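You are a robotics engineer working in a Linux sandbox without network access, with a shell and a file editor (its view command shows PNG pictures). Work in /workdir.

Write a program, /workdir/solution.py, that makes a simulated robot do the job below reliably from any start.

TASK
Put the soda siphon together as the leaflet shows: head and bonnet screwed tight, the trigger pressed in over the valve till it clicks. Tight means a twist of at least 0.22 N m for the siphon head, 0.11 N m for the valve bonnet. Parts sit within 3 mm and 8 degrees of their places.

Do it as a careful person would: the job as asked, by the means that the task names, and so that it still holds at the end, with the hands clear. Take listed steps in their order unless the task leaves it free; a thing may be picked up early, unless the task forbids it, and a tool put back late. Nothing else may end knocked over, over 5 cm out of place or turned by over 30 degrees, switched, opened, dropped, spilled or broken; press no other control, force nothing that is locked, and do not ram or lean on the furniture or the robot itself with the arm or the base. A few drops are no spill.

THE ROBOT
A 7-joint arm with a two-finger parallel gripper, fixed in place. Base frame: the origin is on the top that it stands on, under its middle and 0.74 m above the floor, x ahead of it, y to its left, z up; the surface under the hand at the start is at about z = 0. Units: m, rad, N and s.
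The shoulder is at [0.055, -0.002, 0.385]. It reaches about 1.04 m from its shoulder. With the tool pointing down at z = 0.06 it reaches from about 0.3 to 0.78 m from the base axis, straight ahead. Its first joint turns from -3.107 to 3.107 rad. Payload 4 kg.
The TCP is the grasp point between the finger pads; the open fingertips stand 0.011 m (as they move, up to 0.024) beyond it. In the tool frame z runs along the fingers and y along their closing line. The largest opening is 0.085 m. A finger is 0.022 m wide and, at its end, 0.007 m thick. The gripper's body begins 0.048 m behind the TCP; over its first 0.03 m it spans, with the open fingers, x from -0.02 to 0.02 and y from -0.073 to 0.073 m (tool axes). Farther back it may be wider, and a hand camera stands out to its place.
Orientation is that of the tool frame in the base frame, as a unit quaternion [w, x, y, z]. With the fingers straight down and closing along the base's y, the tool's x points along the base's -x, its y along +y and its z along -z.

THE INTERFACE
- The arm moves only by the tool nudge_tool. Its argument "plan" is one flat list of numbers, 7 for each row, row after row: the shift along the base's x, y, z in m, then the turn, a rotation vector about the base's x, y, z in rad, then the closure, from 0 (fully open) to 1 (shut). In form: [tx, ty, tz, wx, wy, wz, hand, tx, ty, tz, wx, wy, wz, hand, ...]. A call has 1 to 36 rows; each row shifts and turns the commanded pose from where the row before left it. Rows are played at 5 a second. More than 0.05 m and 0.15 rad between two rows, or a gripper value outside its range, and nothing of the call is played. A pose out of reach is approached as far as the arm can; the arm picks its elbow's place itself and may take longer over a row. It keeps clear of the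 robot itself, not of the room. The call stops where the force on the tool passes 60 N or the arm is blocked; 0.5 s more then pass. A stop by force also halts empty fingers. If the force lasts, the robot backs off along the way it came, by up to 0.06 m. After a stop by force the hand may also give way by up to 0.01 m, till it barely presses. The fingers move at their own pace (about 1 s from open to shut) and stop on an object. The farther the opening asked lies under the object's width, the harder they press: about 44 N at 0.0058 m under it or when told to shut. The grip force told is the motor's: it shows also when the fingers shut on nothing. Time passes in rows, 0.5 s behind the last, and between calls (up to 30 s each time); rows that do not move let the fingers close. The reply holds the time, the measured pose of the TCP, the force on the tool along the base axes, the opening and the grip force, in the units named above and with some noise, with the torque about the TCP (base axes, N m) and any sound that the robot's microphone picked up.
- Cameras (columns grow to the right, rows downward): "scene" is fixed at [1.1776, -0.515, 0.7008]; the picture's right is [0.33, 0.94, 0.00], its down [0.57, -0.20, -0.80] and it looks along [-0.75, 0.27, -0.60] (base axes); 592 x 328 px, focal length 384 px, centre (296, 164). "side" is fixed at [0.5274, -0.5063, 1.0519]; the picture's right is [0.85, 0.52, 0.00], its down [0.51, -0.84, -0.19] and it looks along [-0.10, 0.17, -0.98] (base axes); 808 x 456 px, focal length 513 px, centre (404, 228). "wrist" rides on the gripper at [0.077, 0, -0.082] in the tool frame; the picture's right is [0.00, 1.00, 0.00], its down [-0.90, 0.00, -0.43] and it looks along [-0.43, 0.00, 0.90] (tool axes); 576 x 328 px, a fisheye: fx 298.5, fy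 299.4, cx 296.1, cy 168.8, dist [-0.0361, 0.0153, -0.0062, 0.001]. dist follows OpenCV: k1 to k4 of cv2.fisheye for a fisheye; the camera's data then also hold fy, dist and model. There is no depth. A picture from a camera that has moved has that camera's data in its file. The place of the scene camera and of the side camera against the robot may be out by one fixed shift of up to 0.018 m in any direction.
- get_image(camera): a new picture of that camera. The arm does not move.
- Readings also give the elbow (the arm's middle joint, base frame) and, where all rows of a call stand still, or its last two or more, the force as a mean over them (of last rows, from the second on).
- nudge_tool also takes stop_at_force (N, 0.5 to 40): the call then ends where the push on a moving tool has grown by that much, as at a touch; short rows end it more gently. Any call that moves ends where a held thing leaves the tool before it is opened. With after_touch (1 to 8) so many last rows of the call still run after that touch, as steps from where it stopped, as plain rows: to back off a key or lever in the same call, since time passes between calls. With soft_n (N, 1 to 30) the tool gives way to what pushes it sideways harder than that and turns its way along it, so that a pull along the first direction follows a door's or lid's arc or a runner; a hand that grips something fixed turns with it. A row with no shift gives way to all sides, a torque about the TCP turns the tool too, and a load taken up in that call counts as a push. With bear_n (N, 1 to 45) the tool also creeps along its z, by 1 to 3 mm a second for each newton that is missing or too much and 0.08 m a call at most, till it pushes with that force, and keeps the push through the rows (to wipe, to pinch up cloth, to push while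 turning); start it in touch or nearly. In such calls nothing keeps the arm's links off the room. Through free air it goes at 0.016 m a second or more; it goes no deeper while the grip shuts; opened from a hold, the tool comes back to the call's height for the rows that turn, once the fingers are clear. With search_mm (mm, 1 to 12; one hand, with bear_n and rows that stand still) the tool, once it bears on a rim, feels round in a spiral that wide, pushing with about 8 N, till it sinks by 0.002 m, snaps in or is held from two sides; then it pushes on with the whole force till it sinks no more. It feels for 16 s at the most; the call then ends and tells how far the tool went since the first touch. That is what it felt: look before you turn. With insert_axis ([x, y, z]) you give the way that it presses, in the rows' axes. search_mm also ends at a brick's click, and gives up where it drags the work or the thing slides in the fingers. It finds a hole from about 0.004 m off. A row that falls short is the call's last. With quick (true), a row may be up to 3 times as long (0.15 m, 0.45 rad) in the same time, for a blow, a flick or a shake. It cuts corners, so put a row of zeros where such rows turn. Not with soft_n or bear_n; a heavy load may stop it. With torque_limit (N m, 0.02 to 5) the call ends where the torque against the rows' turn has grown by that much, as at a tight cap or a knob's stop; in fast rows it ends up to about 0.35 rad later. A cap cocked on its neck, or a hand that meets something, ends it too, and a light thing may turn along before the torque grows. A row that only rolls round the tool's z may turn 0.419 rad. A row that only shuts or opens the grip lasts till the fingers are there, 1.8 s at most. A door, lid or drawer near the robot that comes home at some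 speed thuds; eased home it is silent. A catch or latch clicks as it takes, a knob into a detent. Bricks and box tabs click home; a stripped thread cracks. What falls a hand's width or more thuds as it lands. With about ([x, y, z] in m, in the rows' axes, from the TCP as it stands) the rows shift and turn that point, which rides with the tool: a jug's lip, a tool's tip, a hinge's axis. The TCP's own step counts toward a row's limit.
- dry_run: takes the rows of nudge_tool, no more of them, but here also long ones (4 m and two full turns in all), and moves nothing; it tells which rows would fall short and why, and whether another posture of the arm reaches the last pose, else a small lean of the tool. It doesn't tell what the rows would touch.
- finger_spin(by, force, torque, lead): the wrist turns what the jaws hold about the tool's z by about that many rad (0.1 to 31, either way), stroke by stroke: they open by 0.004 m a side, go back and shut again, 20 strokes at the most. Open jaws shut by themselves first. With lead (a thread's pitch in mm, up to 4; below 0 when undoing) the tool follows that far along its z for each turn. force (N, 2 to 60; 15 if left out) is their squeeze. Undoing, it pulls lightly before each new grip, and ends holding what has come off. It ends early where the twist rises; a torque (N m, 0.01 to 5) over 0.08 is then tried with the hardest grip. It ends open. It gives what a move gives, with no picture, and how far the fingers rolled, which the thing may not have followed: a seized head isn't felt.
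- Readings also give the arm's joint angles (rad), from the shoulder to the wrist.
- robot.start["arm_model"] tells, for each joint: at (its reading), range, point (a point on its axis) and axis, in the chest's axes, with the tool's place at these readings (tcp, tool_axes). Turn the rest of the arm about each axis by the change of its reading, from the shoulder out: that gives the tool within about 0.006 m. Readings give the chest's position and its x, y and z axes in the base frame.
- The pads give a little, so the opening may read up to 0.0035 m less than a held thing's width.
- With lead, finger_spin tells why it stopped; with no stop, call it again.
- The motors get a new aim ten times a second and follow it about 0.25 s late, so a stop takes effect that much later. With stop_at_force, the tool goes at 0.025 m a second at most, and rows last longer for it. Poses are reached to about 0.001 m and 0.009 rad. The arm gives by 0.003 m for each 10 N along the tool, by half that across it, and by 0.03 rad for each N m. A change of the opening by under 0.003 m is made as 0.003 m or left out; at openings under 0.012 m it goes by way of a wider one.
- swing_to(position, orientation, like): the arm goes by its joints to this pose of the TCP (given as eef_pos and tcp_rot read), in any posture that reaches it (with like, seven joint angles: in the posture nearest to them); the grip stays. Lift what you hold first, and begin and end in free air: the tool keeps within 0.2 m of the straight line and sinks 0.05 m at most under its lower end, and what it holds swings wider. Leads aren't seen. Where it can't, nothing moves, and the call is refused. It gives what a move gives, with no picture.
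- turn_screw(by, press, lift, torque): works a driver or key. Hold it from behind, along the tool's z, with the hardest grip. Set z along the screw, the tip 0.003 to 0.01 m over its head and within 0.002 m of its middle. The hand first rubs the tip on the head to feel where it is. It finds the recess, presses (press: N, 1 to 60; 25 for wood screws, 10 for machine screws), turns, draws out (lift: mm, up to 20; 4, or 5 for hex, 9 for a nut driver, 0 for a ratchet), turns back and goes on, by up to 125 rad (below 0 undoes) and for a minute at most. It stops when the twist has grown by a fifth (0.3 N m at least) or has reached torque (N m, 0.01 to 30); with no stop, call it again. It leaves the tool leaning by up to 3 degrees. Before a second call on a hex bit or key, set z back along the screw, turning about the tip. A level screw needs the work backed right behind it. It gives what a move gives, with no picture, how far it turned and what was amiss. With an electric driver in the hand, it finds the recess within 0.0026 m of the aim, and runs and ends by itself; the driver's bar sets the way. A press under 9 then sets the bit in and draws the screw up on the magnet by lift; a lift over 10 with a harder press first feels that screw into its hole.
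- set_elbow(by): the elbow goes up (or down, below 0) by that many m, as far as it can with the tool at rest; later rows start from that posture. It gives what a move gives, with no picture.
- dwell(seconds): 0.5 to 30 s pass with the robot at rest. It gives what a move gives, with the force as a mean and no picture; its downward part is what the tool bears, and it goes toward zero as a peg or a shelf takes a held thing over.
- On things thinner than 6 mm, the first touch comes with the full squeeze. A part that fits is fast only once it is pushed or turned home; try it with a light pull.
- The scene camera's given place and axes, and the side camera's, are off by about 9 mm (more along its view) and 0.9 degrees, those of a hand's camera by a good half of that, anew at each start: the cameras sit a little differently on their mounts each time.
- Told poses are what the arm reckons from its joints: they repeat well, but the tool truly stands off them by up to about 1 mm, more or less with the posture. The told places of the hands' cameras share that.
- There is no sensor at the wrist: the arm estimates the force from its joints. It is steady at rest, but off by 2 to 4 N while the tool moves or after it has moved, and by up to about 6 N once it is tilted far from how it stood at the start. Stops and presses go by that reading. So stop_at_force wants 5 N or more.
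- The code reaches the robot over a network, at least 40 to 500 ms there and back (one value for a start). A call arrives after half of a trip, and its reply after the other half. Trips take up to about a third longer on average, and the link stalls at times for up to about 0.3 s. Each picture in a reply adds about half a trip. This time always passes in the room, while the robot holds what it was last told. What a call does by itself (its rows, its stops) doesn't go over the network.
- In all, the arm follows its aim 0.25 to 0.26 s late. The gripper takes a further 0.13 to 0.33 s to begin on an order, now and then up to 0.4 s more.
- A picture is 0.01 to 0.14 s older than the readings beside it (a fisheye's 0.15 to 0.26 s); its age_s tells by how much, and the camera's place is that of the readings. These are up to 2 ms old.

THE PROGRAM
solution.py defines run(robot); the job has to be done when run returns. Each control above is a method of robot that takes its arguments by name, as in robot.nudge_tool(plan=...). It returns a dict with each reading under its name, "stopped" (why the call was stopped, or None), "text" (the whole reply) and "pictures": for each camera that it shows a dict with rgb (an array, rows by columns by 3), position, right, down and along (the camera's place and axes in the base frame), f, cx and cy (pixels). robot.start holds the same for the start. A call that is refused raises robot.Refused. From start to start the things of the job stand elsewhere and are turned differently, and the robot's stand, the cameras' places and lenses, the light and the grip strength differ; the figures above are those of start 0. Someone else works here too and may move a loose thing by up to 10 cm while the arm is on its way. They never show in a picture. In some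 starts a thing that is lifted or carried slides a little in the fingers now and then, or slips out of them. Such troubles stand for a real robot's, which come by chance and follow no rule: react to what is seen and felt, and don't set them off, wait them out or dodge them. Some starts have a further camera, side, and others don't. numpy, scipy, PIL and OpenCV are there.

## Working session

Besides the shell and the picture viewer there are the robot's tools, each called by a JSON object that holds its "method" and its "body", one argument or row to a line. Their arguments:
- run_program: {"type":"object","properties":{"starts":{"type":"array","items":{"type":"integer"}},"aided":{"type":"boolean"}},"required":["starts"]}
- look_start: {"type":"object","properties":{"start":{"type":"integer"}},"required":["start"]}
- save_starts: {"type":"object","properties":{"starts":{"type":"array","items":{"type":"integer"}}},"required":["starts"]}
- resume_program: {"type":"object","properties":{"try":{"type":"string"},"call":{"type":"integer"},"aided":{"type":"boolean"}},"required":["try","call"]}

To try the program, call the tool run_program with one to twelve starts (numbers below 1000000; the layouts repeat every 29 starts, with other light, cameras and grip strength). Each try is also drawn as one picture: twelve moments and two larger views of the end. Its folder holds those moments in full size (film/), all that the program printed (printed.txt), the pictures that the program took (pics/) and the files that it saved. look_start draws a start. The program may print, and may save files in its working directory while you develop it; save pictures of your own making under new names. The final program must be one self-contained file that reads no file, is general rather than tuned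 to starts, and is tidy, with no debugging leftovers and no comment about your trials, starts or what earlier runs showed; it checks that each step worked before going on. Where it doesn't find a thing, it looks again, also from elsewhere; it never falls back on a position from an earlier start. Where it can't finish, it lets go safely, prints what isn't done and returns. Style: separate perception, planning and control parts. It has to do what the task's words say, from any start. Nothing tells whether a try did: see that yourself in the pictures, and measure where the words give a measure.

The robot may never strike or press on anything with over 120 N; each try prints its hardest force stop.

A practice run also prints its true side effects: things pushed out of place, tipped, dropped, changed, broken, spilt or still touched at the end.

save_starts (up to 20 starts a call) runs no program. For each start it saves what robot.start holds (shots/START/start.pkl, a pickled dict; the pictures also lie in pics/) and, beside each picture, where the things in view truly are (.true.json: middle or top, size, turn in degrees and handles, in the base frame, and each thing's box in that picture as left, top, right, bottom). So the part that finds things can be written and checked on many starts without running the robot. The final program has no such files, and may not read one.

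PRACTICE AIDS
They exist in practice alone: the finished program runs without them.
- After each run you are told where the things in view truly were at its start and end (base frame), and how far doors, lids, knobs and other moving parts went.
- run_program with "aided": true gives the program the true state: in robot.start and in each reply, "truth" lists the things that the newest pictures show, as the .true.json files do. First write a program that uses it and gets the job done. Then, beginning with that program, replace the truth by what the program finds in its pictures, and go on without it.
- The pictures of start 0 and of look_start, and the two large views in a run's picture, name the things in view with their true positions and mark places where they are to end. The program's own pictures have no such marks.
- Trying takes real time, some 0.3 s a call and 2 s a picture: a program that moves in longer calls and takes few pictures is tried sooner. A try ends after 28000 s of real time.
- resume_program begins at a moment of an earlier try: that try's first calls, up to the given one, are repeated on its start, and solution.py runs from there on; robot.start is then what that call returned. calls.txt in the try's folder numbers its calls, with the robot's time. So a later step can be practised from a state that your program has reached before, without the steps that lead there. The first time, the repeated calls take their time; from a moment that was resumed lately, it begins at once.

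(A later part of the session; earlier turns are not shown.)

```bash
cd /workdir && cat src/e1_arm.py src/e2_lookout.py
```

```text
# ----------------------------------------------------------------------------------------------
# Control
# ----------------------------------------------------------------------------------------------

class Setback(Exception):
    """A step went wrong in a way that another try may mend."""


class Dropped(Setback):
    """The held part left the fingers."""


class Refusal(Setback):
    """The robot wouldn't make a move."""


class Arm:
    """The robot's moves, in absolute poses."""

    MOST_ROWS = 34
    STILL = np.zeros(6)
    GIVE = 0.3 * MM             # for each newton

    def __init__(self, robot):
        self.robot, self.reading = robot, robot.start
        self.aim, self.opening = self.pose, self.width
        self.grip, self.last_drop = None, self.pose[:3, 3]

    @property
    def pose(self):
        w, x, y, z = self.reading["tcp_rot"]
        return pose(Rotation.from_quat([x, y, z, w]).as_matrix(), self.reading["eef_pos"])

    @property
    def joints(self):
        return np.array(self.reading["joint angles"])

    @property
    def width(self):
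        return min(self.reading["width"], FULL_OPENING)

    @property
    def stopped(self):
        return self.reading["stopped"] or ""

    @property
    def held(self):
        """The pose of the part in the hand."""
        return self.pose @ inverse(self.grip.tool)

    def grips(self, hold, tolerance):
        """Whether the fingers press on something about as wide as a hold."""
        return -tolerance < self.width - hold.width < 0.6 * tolerance and self.reading["grip_force"] > 1

    def heard(self, *sounds):
        lines = [line for line in self.reading["text"].splitlines() if line.startswith("heard")]
        return any(sound in line for line in lines for sound in sounds)

    def _call(self, control, aim, **arguments):
        """Makes a move. Where the tool didn't get to its aim, the aim is where it is."""
        try:
            self.reading = control(**arguments)
        except self.robot.Refused as refusal:
            raise Refusal(f"the robot refused a move ({refusal})") from None
        self.aim = self.pose if separation(self.pose, aim) > 2 * MM or self.stopped else aim
        if self.grip and ("left the tool" in self.stopped or not self.grips(self.grip.hold, 5 * MM)):
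            self.last_drop, self.grip = apply(self.held, self.grip.part.shape.middle), None
            raise Dropped("it slipped out of the fingers")

    def play(self, steps, aim=None, **options):
        """Plays rows of shifts and turns at the present opening."""
        closure = float(np.clip(1 - self.opening / FULL_OPENING, 0, 1))
        plan = [float(number) for step in steps for number in (*step, closure)]
        self._call(self.robot.nudge_tool, self.aim if aim is None else aim, plan=plan, **options)

    def move(self, T, step=15 * MM, turn_step=0.1, **options):
        """Goes straight to a pose, by rows of about these lengths."""
        way = np.r_[T[:3, 3] - self.aim[:3, 3], rotvec_between(self.aim, T)]
        rows = max(np.linalg.norm(way[:3]) / step, np.linalg.norm(way[3:]) / turn_step)
        rows = int(np.clip(np.ceil(rows), 1, self.MOST_ROWS))
        self.play([way / rows] * rows + [self.STILL] * (not options), T, **options)

    def feel_to(self, T, step=2 * MM, force=6):
        """Goes toward a pose until it touches something. Tells how far short it ended."""
        way = unit(T[:3, 3] - self.aim[:3, 3])
        self.move(T, step, 0.03, stop_at_force=force)
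        return (T[:3, 3] - self.pose[:3, 3]) @ way

    def rise(self, height):
        self.move(shift(0, 0, height) @ self.aim, step=10 * MM)

    def back_off(self, length=BACK_OFF):
        self.move(self.aim @ shift(0, 0, -length), step=10 * MM)

    def roll(self, angle, step, **options):
        """Turns the downward tool on the spot, clockwise for an angle over 0. Tells how far it turned."""
        rows, wrist, yaw = int(np.ceil(abs(angle) / step)), self.joints[6], yaw_of(self.pose)
        for batch in np.array_split(range(rows), 1 + rows // self.MOST_ROWS):
            row = np.r_[0, 0, 0, self.aim[:3, 2] * angle / rows]
            self.play([row] * len(batch), turned(self.aim, row[3:] * len(batch)), **options)
            if self.stopped:
                break
        roughly = wrist - self.joints[6]
        return roughly + wrap(yaw - yaw_of(self.pose) - roughly)

    def bear_down(self, force, seconds, **options):
        self.play([self.STILL] * int(5 * seconds), bear_n=force, insert_axis=[0, 0, -1], **options)

    def spin(self, **arguments):
        self._call(self.robot.finger_spin, self.aim, **arguments)
        self.aim, self.opening = self.pose, self.width

    def swing(self, T, like):
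        x, y, z, w = Rotation.from_matrix(T[:3, :3]).as_quat()
        self._call(self.robot.swing_to, T, position=T[:3, 3].tolist(), orientation=[w, x, y, z], like=like.tolist())
        if self.stopped:
            raise Setback(f"the arm was stopped on its way ({self.stopped})")

    def set_opening(self, opening):
        if abs(opening - self.opening) > 0.5 * MM:
            self.opening = opening
            self.play([self.STILL])

    def take(self, tool, hold, approach):
        """Feels its way to a tool pose over the last stretch, and closes the fingers on a hold there."""
        try:
            self.move(tool @ shift(0, 0, -approach))
            if self.feel_to(tool, step=4 * MM) > 2.5 * MM:
                raise Setback("the fingers met something on their way to it")
            self.set_opening(hold.squeeze)
            if not self.grips(hold, 3.5 * MM):
                raise Setback(f"the fingers closed to {self.width / MM:.1f} mm on it")
        except Setback:
            self.withdraw(hold.opening)
            raise

    def withdraw(self, opening):
        """Lets go and backs off."""
        self.grip = None
        self.set_opening(opening)
        self.back_off()

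    @contextmanager
    def withdrawing(self, opening):
        """However the work within ends, the hand then lets go and backs off."""
        try:
            yield
        finally:
            self.withdraw(opening)

    def picture(self, camera):
        return self.robot.get_image(camera=camera)["pictures"][camera]


class Mover:
    """Takes the arm through free air along planned ways."""

    def __init__(self, arm, planner):
        self.arm, self.planner = arm, planner

    def rise_clear(self):
        """Takes the hand straight up, to above everything on the table."""
        self.arm.rise(max(0, 0.38 - self.arm.pose[2, 3]))

    def travel(self, T, posture=None):
        arm, planner = self.arm, self.planner
        if posture is None:
            found = planner.posture([T], arm.joints)
            if not found:
                raise Setback("a pose is out of reach")
            posture = found[1]
        goal = planner.kinematics.solve(T, posture)
        for detour in (False, True, True):
            way = planner.path(arm.joints, goal, arm.width, arm.grip, detour)
            if way is None:
                break
            with suppress(Refusal):
                for q in [q for a, b in zip(way, way[1:]) for q in planner.swings(a, b)][:-1]:
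                    arm.swing(planner.kinematics.forward(q)[0], q)
                arm.swing(T, goal)
                if distance(arm.pose[:3, 3], T[:3, 3]) > 5 * MM:
                    raise Setback("the arm fell short of a pose")
                return
        raise Setback("no free way was found")


class Lookout:
    """Takes the hand camera round, and keeps the world up to date with what it sees."""

    ASLANT, CLOSE, WIDE = (0.16, (0.7, 0.5, 0.9)), (0.18, (0.5, 0.3, 0.7)), (0.36, (0.25, 0.45))
    SURVEY = [(-0.27, -0.03), (0.27, -0.03)]
    FARTHER = [(0, -0.14), (0, 0.1), (-0.3, 0.2), (0.3, 0.2), (-0.48, -0.1), (0.48, -0.1), (-0.5, 0.2), (0.5, 0.2)]

    def __init__(self, arm, mover, planner):
        self.arm, self.mover, self.planner, self.world = arm, mover, planner, planner.world
        self.finder, self.mount = Finder(self.world), np.eye(4)
        self.bench = None       # under the bottle, its y axis toward the leaflet

    def view(self):
        return View(self.arm.picture("wrist"), self.mount, Thing(finger_shape(self.arm.width), self.arm.pose))

    def views_from(self, poses):
        """A view from each of the tool poses that can be reached."""
        views = []
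        for T in poses:
            with suppress(Setback):
                self.mover.travel(T)
                views.append(self.view())
        return views

    def look_at(self, target, gap, slants, count, skip=(), views=()):
        """Some views, and this many more of a point, from unlike directions."""
        views = list(views)
        for _ in range(count):
            others = [unit(view.eye - target) for view in views]
            choices = self.planner.viewpoints(target, gap, slants, self.arm.joints, self.arm.width, others, skip)
            for T, posture in itertools.islice(choices, 4):
                with suppress(Setback):
                    self.mover.travel(T, posture)
                    views.append(self.view())
                    break
        return views

    def look_round(self, middle, height, side_step=0):
        """Views down on a point, from all round it."""
        outward = atan2(middle[1], middle[0])
        yaws = np.radians([135, 45, -45, -135]) * (1 if self.arm.joints[6] > 0 else -1)
        return self.views_from(shift(*middle[:2], height) @ pointing_down(outward + yaw) @ shift(0, side * side_step, 0)
                               for yaw, side in zip(yaws, (1, -1, 1, -1)))

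    def bottle_guesses(self):
        """Where the bottle seems to stand: in the first pictures, then in new ones from here and there."""
        def best(views):
            found = sorted((self.finder.fixture("bottle", [view]) for view in views), key=lambda pair: -pair[1])
            return spaced([thing.middle for thing, quality in found if quality > PLAUSIBLE], 0.1)

        yield from best(View(picture) for picture in self.arm.robot.start["pictures"].values())
        for azimuth in np.radians([-60, -20, 20, 60]):
            views = self.views_from([shift(0.42 * heading(azimuth) + 0.4 * Z) @ pointing_down(azimuth + pi)])
            yield from best([*views, View(self.arm.picture("scene"))])

    def find_siphon(self):
        """Finds the bottle and its holder, and by them how the hand camera sits. Gives the views."""
        for guess in self.bottle_guesses():
            views = self.look_round(guess, 0.34, side_step=0.06)
            found = [(view, *self.finder.fixture("bottle", [view])) for view in views]
            places = {view: thing.pose[:3, 3] for view, thing, quality in found if quality > SURE}
            if len(places) >= 3:
                break
        else:
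            raise Setback("the bottle wasn't found")
        middle = np.mean(list(places.values()), axis=0)
        self.mount = shift(np.mean([(middle - place) @ view.pose[:3, :3] for view, place in places.items()], axis=0))
        bottle = self.world.things["bottle"] = Thing(BOTTLE, shift(middle))
        self.mount = calibrate([bottle], views, self.mount, (6, 4, 3, 2, 1.5))
        holder = self.world.things["holder"] = self.finder.fixture("holder", views, [bottle.middle])[0]
        self.mount = calibrate([bottle, holder], views, self.mount, (3, 2, 1.5, 1, 1))
        return views

    def find_leaflet(self, views):
        """Finds the leaflet: the tallest thing on the table, with the wall behind it."""
        bottle = self.world.things["bottle"]
        for azimuth in circle(6):
            self.finder.table.update(views, [])
            leaflet, quality = self.finder.fixture("leaflet", views)
            if quality > SURE:
                self.world.things["leaflet"] = replace(leaflet, slack=4 * MM)
                self.bench = pose(leaflet.pose[:3, :3], bottle.pose[:3, 3])
                self.world.unknown_below = BOTTLE.vertices[:, 2].max()
                self.place_wall()
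                return
            views = views + self.views_from([shift(bottle.middle + 0.3 * Z) @ pointing_down(azimuth)])
        raise Setback("the leaflet wasn't found")

    def place_wall(self):
        leaflet, outline, normal = self.world.things["leaflet"], self.finder.table.outline, self.bench[:3, 1]
        behind = (apply(leaflet.pose, LEAFLET.vertices) @ normal).max()
        self.world.wall = normal, max(behind, -1 if outline is None else (outline[:, 0] @ normal[:2]).max())

    def look_over(self, place):
        """Wide views of a place on the table."""
        views = self.look_at(place + 30 * MM * Z, *self.WIDE, 2, skip=[*PARTS, *BOARDS])
        self.finder.table.update(views, [self.world.things["leaflet"]])
        self.place_wall()
        return views

    def survey(self):
        """Finds everything on the table."""
        things = self.world.things
        views = self.find_siphon()
        self.find_leaflet(views)
        views += self.look_round(things["bottle"].middle, 0.205)
        for spot in self.SURVEY:
            views += self.look_over(apply(self.bench, [*spot, 0]))
        self.mount = calibrate([things["bottle"], things["holder"]], views, self.mount, (2, 1.5, 1, 1, 1))
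        if edge_match(things["bottle"], views, [things["holder"]]) < 0.5:
            raise Setback("the hand camera's pictures don't agree on the bottle")
        for spot in self.FARTHER:
            for name in BOARDS:
                board, quality = (None, 0) if name in things else self.finder.fixture(name, views)
                if quality > 1.25:
                    things[name] = replace(board, slack=2 * MM)
            if all(name in things for name in BOARDS):
                break
            views += self.look_over(apply(self.bench, [*spot, 0]))
        for name in ("tube", "head", "trigger", "bonnet", "seal", "stem", "spring"):
            self.note(PARTS[name], views)
        self.world.unknown_below = 0

    def note(self, part, views, near=None, radius=0.15, avoid=()):
        """Puts a loose part in the world where it seems to lie, or takes it out. Gives the quality."""
        thing, quality = self.finder.part(part, views, near, radius, avoid)
        self.world.things.pop(part.name, None)
        if quality > PLAUSIBLE:
            self.world.things[part.name] = replace(thing, slack=3 * MM)
        return quality

    def locate(self, part, loose):
        """Finds a loose part anew and exactly, and checks on the other loose ones round it.

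        It looks first where the part was last known, then where it was last dropped, then all over the table.
        """
        things, mistakes = self.world.things, []
        spots = [apply(self.bench, [*spot, 0]) for spot in self.SURVEY + self.FARTHER]
        last = things[part.name].middle if part.name in things else self.arm.last_drop
        for spot in [None, last * [1, 1, 0], *sorted(spots, key=lambda spot: distance(spot, last))]:
            if spot is not None:
                self.note(part, self.look_over(spot), avoid=mistakes)
            for _ in range(3):
                if part.name not in things:
                    break
                guess = things[part.name].middle
                views = self.look_at(guess, *self.CLOSE, 2, skip=(part.name, *BOARDS))
                if views and self.settle(part, views, guess):
                    self.refresh([other for other in loose if other is not part], views, guess)
                    return things[part.name]
                if part.name not in things:
                    mistakes.append(guess)
        raise Setback(f"the {part.name} wasn't found")

    def settle(self, part, views, guess):
        """Whether close views leave no doubt of where a part lies. If not, it is noted where it seems to be."""
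        things = self.world.things
        quality = self.note(part, views, guess)
        if PLAUSIBLE < quality < SURE + 0.15 and distance(things[part.name].middle, guess) < 0.04:
            views = self.look_at(things[part.name].middle, *self.CLOSE, 1, (part.name, *BOARDS), views)
            quality = self.note(part, views, guess)
        if quality > SURE and distance(things[part.name].middle, guess) < 0.05:
            return True
        if self.note(part, views[-1:], guess) < SURE and part.name in things:
            del things[part.name]
        return False

    def refresh(self, parts, views, middle):
        """Checks on those of some parts that were lying near a point."""
        for part in parts:
            thing = self.world.things.get(part.name)
            if thing and distance(thing.middle, middle) < 0.12:
                clues = self.finder.clues(part.name, part.shape, views)
                if clues.best_views(thing, 1) and clues.quality(clues.refine(thing.pose, FLAT)) < PLAUSIBLE:
                    self.note(part, views, thing.middle)

    def confirm(self, part):
        """The pose of a part that the hand is about to take, as seen from where the hand is."""
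        known = self.world.things[part.name]
        clues = self.finder.clues(part.name, part.shape, [self.view()])
        seen = clues.refine(known.pose, np.array([1 * MM, 1 * MM, 0, 0, 0, 0.02]))
        is_there = clues.quality(seen) > PLAUSIBLE or edge_match(seen, clues.views, clues.screens) > 0.5
        if not is_there or distance(seen.middle, known.middle) > 4 * MM:
            raise Setback("it no longer lies where it was seen")
        self.world.things[part.name] = seen
        return seen.pose

    def held(self, view):
        """The part in the hand, where a view shows it."""
        arm = self.arm
        thing = Thing(arm.grip.part.shape, arm.held)
        pads = arm.pose @ shift(0, 0, fingertip(arm.width) - 6 * MM)
        spread = np.array([1 * MM, 0.3 * MM, 1 * MM, 0.015, 0.04, 0.015])
        return fit(thing, [view], spread, (4, 3, 2, 1.5, 1, 1), frame=pads)

    def drift(self, name, views, screens=()):
        """How far a thing stands from its known place, as the hand sees it now."""
        thing = self.world.things[name]
        screens = [*screens, *(other for other in self.world.things.values() if other is not thing)]
        spread = np.array([0.8 * MM, 0.8 * MM, 0.2 * MM, 0, 0, 0])
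        return fit(thing, views, spread, (3, 2, 1.5, 1, 1), screens).middle - thing.middle

    def inspect(self, part, place):
        """Looks whether a part is on the siphon. Puts it in the world as it is seen there, or takes it out."""
        things, views = self.world.things, []
        find, count = (self.finder.in_valve, 3) if part.name in ("stem", "spring") else (self.finder.on_siphon, 2)
        top = apply(place, part.shape.vertices[:, 2].max() * Z)
        for _ in range(2):
            views = self.look_at(top, *self.ASLANT, count, list(things), views)
            if not views:
                raise Setback("the siphon can't be looked at")
            if part.name == "bonnet":
                self.refit_head(views)
            thing = find(part, place, views)
            if thing:
                things[part.name] = replace(thing, slack=0)
                return thing
        things.pop(part.name, None)
        return None

    def refit_head(self, views):
        """Follows the head, which turns a little with the bottle in its holder."""
        things = self.world.things
        screens = [thing for name, thing in things.items() if name != "head"]
        spread = np.array([0.5 * MM, 0.5 * MM, 0, 0, 0, 0.1])
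        guesses = [Thing(HEAD, things["head"].pose @ turn(Z, yaw), 0) for yaw in np.radians([0, -7, -14, -21, 7])]
        fits = [fit(guess, views, spread, (4, 3, 2, 1.5, 1, 1), screens, guess.pose) for guess in guesses]
        things["head"] = max(fits, key=lambda head: edge_match(head, views, screens))
```

```bash
cd /workdir && cat src/e3_job.py
```

```text
class Fitter:
    """Picks parts up and sets them into their places."""

    def __init__(self, arm, mover, lookout):
        self.arm, self.mover, self.lookout, self.world = arm, mover, lookout, lookout.world

    def pick(self, transfer):
        arm, grip, part = self.arm, transfer.grip, transfer.grip.part
        planned = self.world.things[part.name].pose
        arm.set_opening(grip.hold.opening)
        self.mover.travel(transfer.source @ grip.tool @ shift(0, 0, -BACK_OFF), transfer.pick_posture)
        source = self.lookout.confirm(part) @ inverse(planned) @ transfer.source
        arm.take(source @ grip.tool, grip.hold, BACK_OFF - 10 * MM)
        arm.grip = replace(grip, tool=centred(inverse(source) @ arm.pose, grip.hold))
        del self.world.things[part.name]
        arm.rise(transfer.lift)

    def align(self, target, base):
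        """The tool pose that has the held part at a target on a base, by a fresh look at both."""
        arm, part = self.arm, self.arm.grip.part
        view = self.lookout.view()
        held = self.lookout.held(view)
        arm.grip = replace(arm.grip, tool=inverse(held.pose) @ arm.pose)
        if part.name != "trigger":
            target = pose(turned(held.pose, rotvec_onto(held.pose[:3, 2], target[:3, 2]))[:3, :3], target[:3, 3])
        return shift(self.lookout.drift(base, [view], [held]) if base else 0 * Z) @ target @ arm.grip.tool

    def carry(self, transfer, rise, base):
        """Brings the held part over its target and lines it up. Gives the tool pose that sets it down."""
        arm = self.arm
        self.mover.travel(shift(0, 0, rise) @ transfer.target @ arm.grip.tool, transfer.place_posture)
        for _ in range(3):
            tool = self.align(transfer.target, base)
            above = shift(0, 0, rise) @ tool
            correction = separation(above, arm.pose)
            arm.move(above, step=3 * MM, turn_step=0.04)
            if correction < 2 * MM:
                break
        return tool

    def let_go(self, slack):
        arm, grip = self.arm, self.arm.grip
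        self.world.things[grip.part.name] = Thing(grip.part.shape, arm.held, slack)
        arm.withdraw(grip.hold.loose)

    def lay_down(self, transfer):
        """Sets the held part down on the table."""
        self.arm.feel_to(shift(0, 0, -0.5 * MM) @ self.carry(transfer, LAY_RISE, None))
        self.let_go(3 * MM)

    def insert(self, transfer, rise, base):
        """Lowers the held part onto a base, feeling round for the hole if it catches on the rim."""
        arm = self.arm
        for _ in range(3):
            tool = self.carry(transfer, rise, base)
            short = arm.feel_to(shift(0, 0, -1 * MM) @ tool)
            if short > 4.5 * MM:
                short = arm.feel_to(shift(0, 0, -1 * MM) @ tool, force=7)
            if short > 4.5 * MM:
                arm.bear_down(8, 2, search_mm=3)
                short = arm.pose[2, 3] - tool[2, 3]
            if short < 4.5 * MM and (arm.grip.part.name != "trigger" or self.click_home()):
                return self.let_go(0)
            arm.rise(tool[2, 3] + rise - arm.pose[2, 3])
        raise Setback("it doesn't go in")

    def click_home(self):
        """Presses the held trigger into its socket. Tells whether it went in."""
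        arm, trigger = self.arm, PARTS["trigger"]
        for force in (10, 25, 40):
            arm.bear_down(force, 3)
            if arm.heard("snap", "click"):
                return True
            if arm.held[2, 3] < trigger.seat - 3 * MM - force * arm.GIVE:
                return False
        return True


class Fastener:
    """Presses and screws home the parts that have been set on the siphon, working from straight above."""

    WRIST_LIMIT = 2.75
    HEAD_PITCH = 2 * MM
    HEAD_LEAD = radians(30)     # how far a head turns past the yaw that it was started at

    def __init__(self, arm, mover, lookout, handler):
        self.arm, self.mover, self.lookout, self.handler = arm, mover, lookout, handler
        self.planner, self.world = handler.planner, lookout.world
        self.head_started = False

    def come_over(self, point, opening, yaws, twist=0):
        """Brings the hand over a point, with room for a twist of the wrist. Gives the tool pose at the point."""
        arm, choices = self.arm, []
        for yaw in yaws:
            tool = shift(point) @ pointing_down(yaw)
            found = self.planner.posture([tool @ shift(0, 0, -BACK_OFF), tool], arm.joints)
            if found:
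                choices.append((found[0] + 2 * max(0, abs(found[1][6] - twist) - self.WRIST_LIMIT), tool, found[1]))
        if not choices:
            raise Setback("it can't be reached from above")
        _, tool, posture = min(choices, key=lambda choice: choice[0])
        arm.set_opening(opening)
        self.mover.travel(tool @ shift(0, 0, -BACK_OFF), posture)
        return tool

    def press_seal(self):
        """Pushes the seal down the tube's spigot with both fingertips."""
        arm, opening, bottle = self.arm, 16.5 * MM, self.world.things["bottle"]
        height = PARTS["seal"].seat + 2 * SEAL.half[2] + fingertip(opening)
        tool = self.come_over([*bottle.middle[:2], height], opening, circle(8))
        tool = shift(self.lookout.drift("bottle", [self.lookout.view()])) @ tool
        arm.move(shift(0, 0, 20 * MM) @ tool)
        if arm.feel_to(shift(0, 0, -2 * MM) @ tool, force=10) > 3.5 * MM:
            arm.bear_down(20, 2)
        arm.back_off()

    def press_trigger(self):
        """Pushes on the trigger, over its peg, with the shut fingertips until it clicks."""
        arm, trigger = self.arm, self.world.things["trigger"]
        top = apply(trigger.pose, TRIGGER.vertices[:, 2].max() * Z)
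        tool = self.come_over(top + fingertip(0) * Z, 0, yaw_of(trigger.pose) + circle(4))
        arm.move(shift(0, 0, 12 * MM) @ tool)
        arm.feel_to(shift(0, 0, -3 * MM) @ tool)
        for force in (25, 45):
            arm.bear_down(force, 3)
            if arm.heard("snap", "click"):
                break
        arm.back_off()

    @cached_property
    def head_start(self):
        """The yaw to start the head at, so that it ends where the trigger can be brought to its socket."""
        things, trigger, yaws = self.world.things, PARTS["trigger"], circle(24)
        side_up = np.sign(things["trigger"].pose[2, 1]) if "trigger" in things else 0
        axis, head = shift(*things["bottle"].pose[:2, 3], 0), things.get("head")
        costs = []
        for yaw in yaws:
            things["head"] = Thing(HEAD, axis @ shift(0, 0, PARTS["head"].seat) @ turn(Z, yaw), 0)
            socket = axis @ shift(0, 0, trigger.release) @ turn(Z, yaw) @ shift(TRIGGER_SOCKET)
            costs.append(self.handler.sideways_cost(trigger, socket, self.arm.joints))
        things["head"] = head
        total = 0
        for side, cost in ((1, np.array(costs)), (-1, np.roll(costs, 12))):
            total = total + (1 if side == side_up else 0.3) * (cost + 0.5 * (np.roll(cost, 1) + np.roll(cost, -1)))
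        return yaws[total.argmin()] + self.HEAD_LEAD

    def head_grip(self):
        """Where the TCP is while the fingers have the head by its body."""
        return self.world.things["head"].pose[:3, 3] + (HEAD_BODY.low + fingertip(HEAD_BODY.width)) * Z

    def aim_head(self, angle):
        """Lifts the gripped head off its thread, turns it and sets it on again."""
        arm, head, seated = self.arm, self.world.things["head"], self.arm.aim
        arm.grip = Grip(PARTS["head"], HEAD_BODY, inverse(head.pose) @ arm.pose)
        if arm.feel_to(shift(0, 0, 10 * MM) @ seated, force=12) < 3 * MM:
            head.pose = head.pose @ turn(Z, -arm.roll(angle, 0.13, torque_limit=0.6))
        arm.feel_to(pose(turned(arm.aim, rotvec_onto(arm.aim[:3, 2], -Z))[:3, :3], seated[:3, 3] - 1 * MM * Z))
        arm.grip = None

    def turn_head(self, angle, step, **options):
        """Turns the gripped head clockwise, stroke by stroke. Tells whether the twist stopped it."""
        arm, head = self.arm, self.world.things["head"]
        while angle > 0.05:
            room = self.WRIST_LIMIT + arm.joints[6]
            if room < min(angle, 1.0):
                tool = shift(self.head_grip()) @ pointing_down(yaw_of(arm.pose) + pi)
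                arm.set_opening(HEAD_BODY.opening)
                arm.rise(26 * MM)
                arm.roll(-pi, 0.35)
                arm.take(tool, HEAD_BODY, 22 * MM)
                continue
            done = arm.roll(min(room, angle), step, **options)
            height = max(head.pose[2, 3] - self.HEAD_PITCH * done / (2 * pi), PARTS["head"].seat)
            head.pose = shift(*head.pose[:2, 3], height) @ turn(Z, yaw_of(head.pose) - done)
            if "torque" in arm.stopped:
                return True
            if arm.stopped or done < 0.02:
                raise Setback(f"it doesn't turn ({arm.stopped})")
            angle -= done
        return False

    def screw_head(self):
        """Turns the head down until the twist rises, then slowly on until it is well tight."""
        arm, yaw = self.arm, yaw_of(self.world.things["head"].pose)
        amiss = 0 if self.head_started else wrap(yaw - self.head_start)
        arm.take(self.come_over(self.head_grip(), HEAD_BODY.opening, yaw + circle(2), amiss), HEAD_BODY, 22 * MM)
        with arm.withdrawing(HEAD_BODY.opening):
            if abs(amiss) > radians(9):
                self.aim_head(amiss)
            self.head_started = True
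            for _ in range(4):
                if not self.turn_head(10 * pi, 0.13, bear_n=6, torque_limit=0.45):
                    break
                if self.turn_head(0.8, 0.03, torque_limit=0.6):
                    return
            raise Setback("it doesn't come tight")

    def screw_bonnet(self):
        """Starts the bonnet with a push, then spins it until the twist has stopped two calls running."""
        arm, bonnet = self.arm, self.world.things["bonnet"]
        hold = PARTS["bonnet"].holds[0]
        point = bonnet.pose[:3, 3] + (hold.low + 2 * MM + fingertip(hold.width)) * Z
        arm.take(self.come_over(point, hold.opening, circle(8), pi), hold, 22 * MM)
        with arm.withdrawing(hold.opening):
            arm.roll(min(pi, self.WRIST_LIMIT + arm.joints[6]), 0.13, bear_n=6, torque_limit=0.45)
            stops = 0
            for _ in range(6):
                arm.spin(by=8, force=15, torque=0.18, lead=1)
                stops = stops + 1 if "torque" in arm.stopped else 0
                if stops == 2:
                    return
            raise Setback("it doesn't come tight")


class Job:
    """The steps of the leaflet."""

    TRIES = 10
    HEADROOM = 10 * MM
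    AWKWARD = 4.5               # the cost of a transfer over which a way by the table may be the safer one

    def __init__(self, robot):
        self.arm, self.world = Arm(robot), World()
        self.planner = Planner(Kinematics(robot.start), self.world)
        self.mover, self.handler = Mover(self.arm, self.planner), Handler(self.planner)
        self.lookout = Lookout(self.arm, self.mover, self.planner)
        self.fitter = Fitter(self.arm, self.mover, self.lookout)
        self.fastener = Fastener(self.arm, self.mover, self.lookout, self.handler)
        self.loose = list(PARTS.values())

    @property
    def base(self):
        """What the next part goes onto."""
        return "bottle" if PARTS["head"] in self.loose else "head"

    def place_of(self, part, height):
        T = self.world.things[self.base].pose
        upright = shift(*T[:2, 3], height) @ turn(Z, yaw_of(T))
        return upright @ shift(TRIGGER_SOCKET) if part.name == "trigger" else upright

    def assemble(self):
        self.mover.rise_clear()
        self.lookout.survey()
        for part in PARTS.values():
            self.mount(part)
            self.loose.remove(part)

    def mount(self, part):
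        """Fits a part. Each round begins with where the part is seen to be, and takes it on from there."""
        fasten = {"seal": self.fastener.press_seal, "head": self.fastener.screw_head,
                  "bonnet": self.fastener.screw_bonnet, "trigger": self.fastener.press_trigger}.get(part.name)
        at_siphon, fastened = False, False
        for _ in range(self.TRIES):
            try:
                if self.arm.grip:
                    self.put_aside()
                    at_siphon = False
                state = self.state_of(part) if at_siphon else "loose"
                if state == "home" and (fastened or part.name not in ("head", "bonnet")):
                    return
                at_siphon, fastened = True, False
                if fasten and state in ("home", "set on"):
                    fasten()
                    fastened = True
                else:
                    self.bring(part, seen=state != "loose")
            except Setback as setback:
                print(f"The {part.name}: {setback}.")
                at_siphon = self.may_be_on_siphon(part, setback)
        raise Setback(f"the {part.name} couldn't be fitted")

    def may_be_on_siphon(self, part, setback):
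        """Whether a part was last known near the siphon's top, or is lost altogether."""
        thing = self.world.things.get(part.name)
        if thing is None and not isinstance(setback, Dropped):
            return True
        last = thing.middle if thing else self.arm.last_drop
        return last[2] > 0.1 and distance(last[:2], self.place_of(part, 0)[:2, 3]) < 0.08

    def state_of(self, part):
        """Whether a part is home on the siphon, only set on it, askew on it or loose."""
        seat, known = self.place_of(part, part.seat), self.world.things.get(part.name)
        if known and part.name == "head":
            seat = pose(turn(Z, yaw_of(known.pose))[:3, :3], seat[:3, 3])
        thing = self.lookout.inspect(part, seat)
        if thing is None:
            return "loose"
        offset, tilt = thing.pose[:3, 3] - seat[:3, 3], tilt_of(thing.pose)
        if hypot(*offset[:2]) > 3.5 * MM or tilt > radians(20) or thing.pose[2, 3] > part.highest:
            return "askew"
        if part.name != "trigger":
            upright = thing.pose[:3, 3] if part.name == "head" else seat[:3, 3] + offset[2] * Z
            self.world.things[part.name] = Thing(part.shape, shift(upright) @ turn(Z, yaw_of(thing.pose)), 0)
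        return "home" if offset[2] < 2 * MM and tilt < radians(7) else "set on"

    def bring(self, part, seen):
        """Takes a part to its place on the siphon, by way of the table if no one grip does for both ends."""
        place, rise = self.place_of(part, part.release), part.entry - part.release + self.HEADROOM
        targets = np.array([place @ turn(Z, yaw) for yaw in circle(1 if part.name == "trigger" else 24)])
        for _ in range(4):
            thing = self.world.things[part.name] if seen else self.lookout.locate(part, self.loose)
            costs = 0
            if part.name == "head":
                targets = shift(place[:3, 3]) @ np.array([turn(Z, self.fastener.head_start + a) for a in circle(24)])
                costs = 0.4 * (circle(24) > 0)
            direct = self.handler.transfer(part, thing.pose, targets, costs, rise, self.arm.joints)
            transfer = None
            if not direct or direct.cost > self.AWKWARD:
                transfer = self.handler.stopover(part, thing.pose, self.free_spots(part), targets, rise, self.arm.joints)
            if direct and (not transfer or direct.cost < transfer.cost + 0.5):
                self.fitter.pick(direct)
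                return self.fitter.insert(direct, rise, self.base)
            if not transfer:
                break
            self.fitter.pick(transfer)
            self.fitter.lay_down(transfer)
            seen = False
        raise Setback("no way was found to take it")

    def free_spots(self, part):
        """Places on the table, well within reach, with room for a part and the hand."""
        table, spots = self.lookout.finder.table, []
        for radius, azimuth in itertools.product((0.42, 0.48, 0.54, 0.6, 0.66), np.arange(-1.6, 1.6, 0.08)):
            spot = radius * heading(azimuth)
            room = self.world.box_clearance(shift(spot), np.zeros((1, 3)), np.array([[0, 0, 0.2]]), (part.name,), 0.15)
            if room > 0.07 and table.depth(spot) > 0.08:
                spots.append((abs(radius - 0.53) - room + 0.1 * distance(spot, self.lookout.bench[:3, 3]), spot))
        if not spots:
            raise Setback("there is no room on the table")
        return spaced([spot for _, spot in sorted(spots, key=lambda pair: pair[0])], 0.1)[:3]

    def put_aside(self):
        """Lays the held part down on a free spot."""
        arm = self.arm
        transfer = self.handler.laying(arm.grip, self.free_spots(arm.grip.part), arm.joints)
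        if not transfer:
            raise Setback("no way was found to lay it down")
        self.fitter.lay_down(transfer)

    def leave(self):
        """Lays down whatever is held, and takes the hand clear."""
        if self.arm.grip:
            with suppress(Setback):
                self.put_aside()
        if self.arm.grip:
            with suppress(Setback), self.arm.withdrawing(self.arm.grip.hold.opening):
                self.arm.feel_to(shift(0, 0, -self.arm.grip.part.shape.lowest(self.arm.held)) @ self.arm.aim, 8 * MM)
        with suppress(Setback):
            self.mover.rise_clear()


def run(robot):
    job = Job(robot)
    try:
        job.assemble()
        print("The siphon is put together.")
    except Setback as setback:
        print(f"Not finished: {setback}. Still to be fitted: {', '.join(part.name for part in job.loose)}.")
    job.leave()
```

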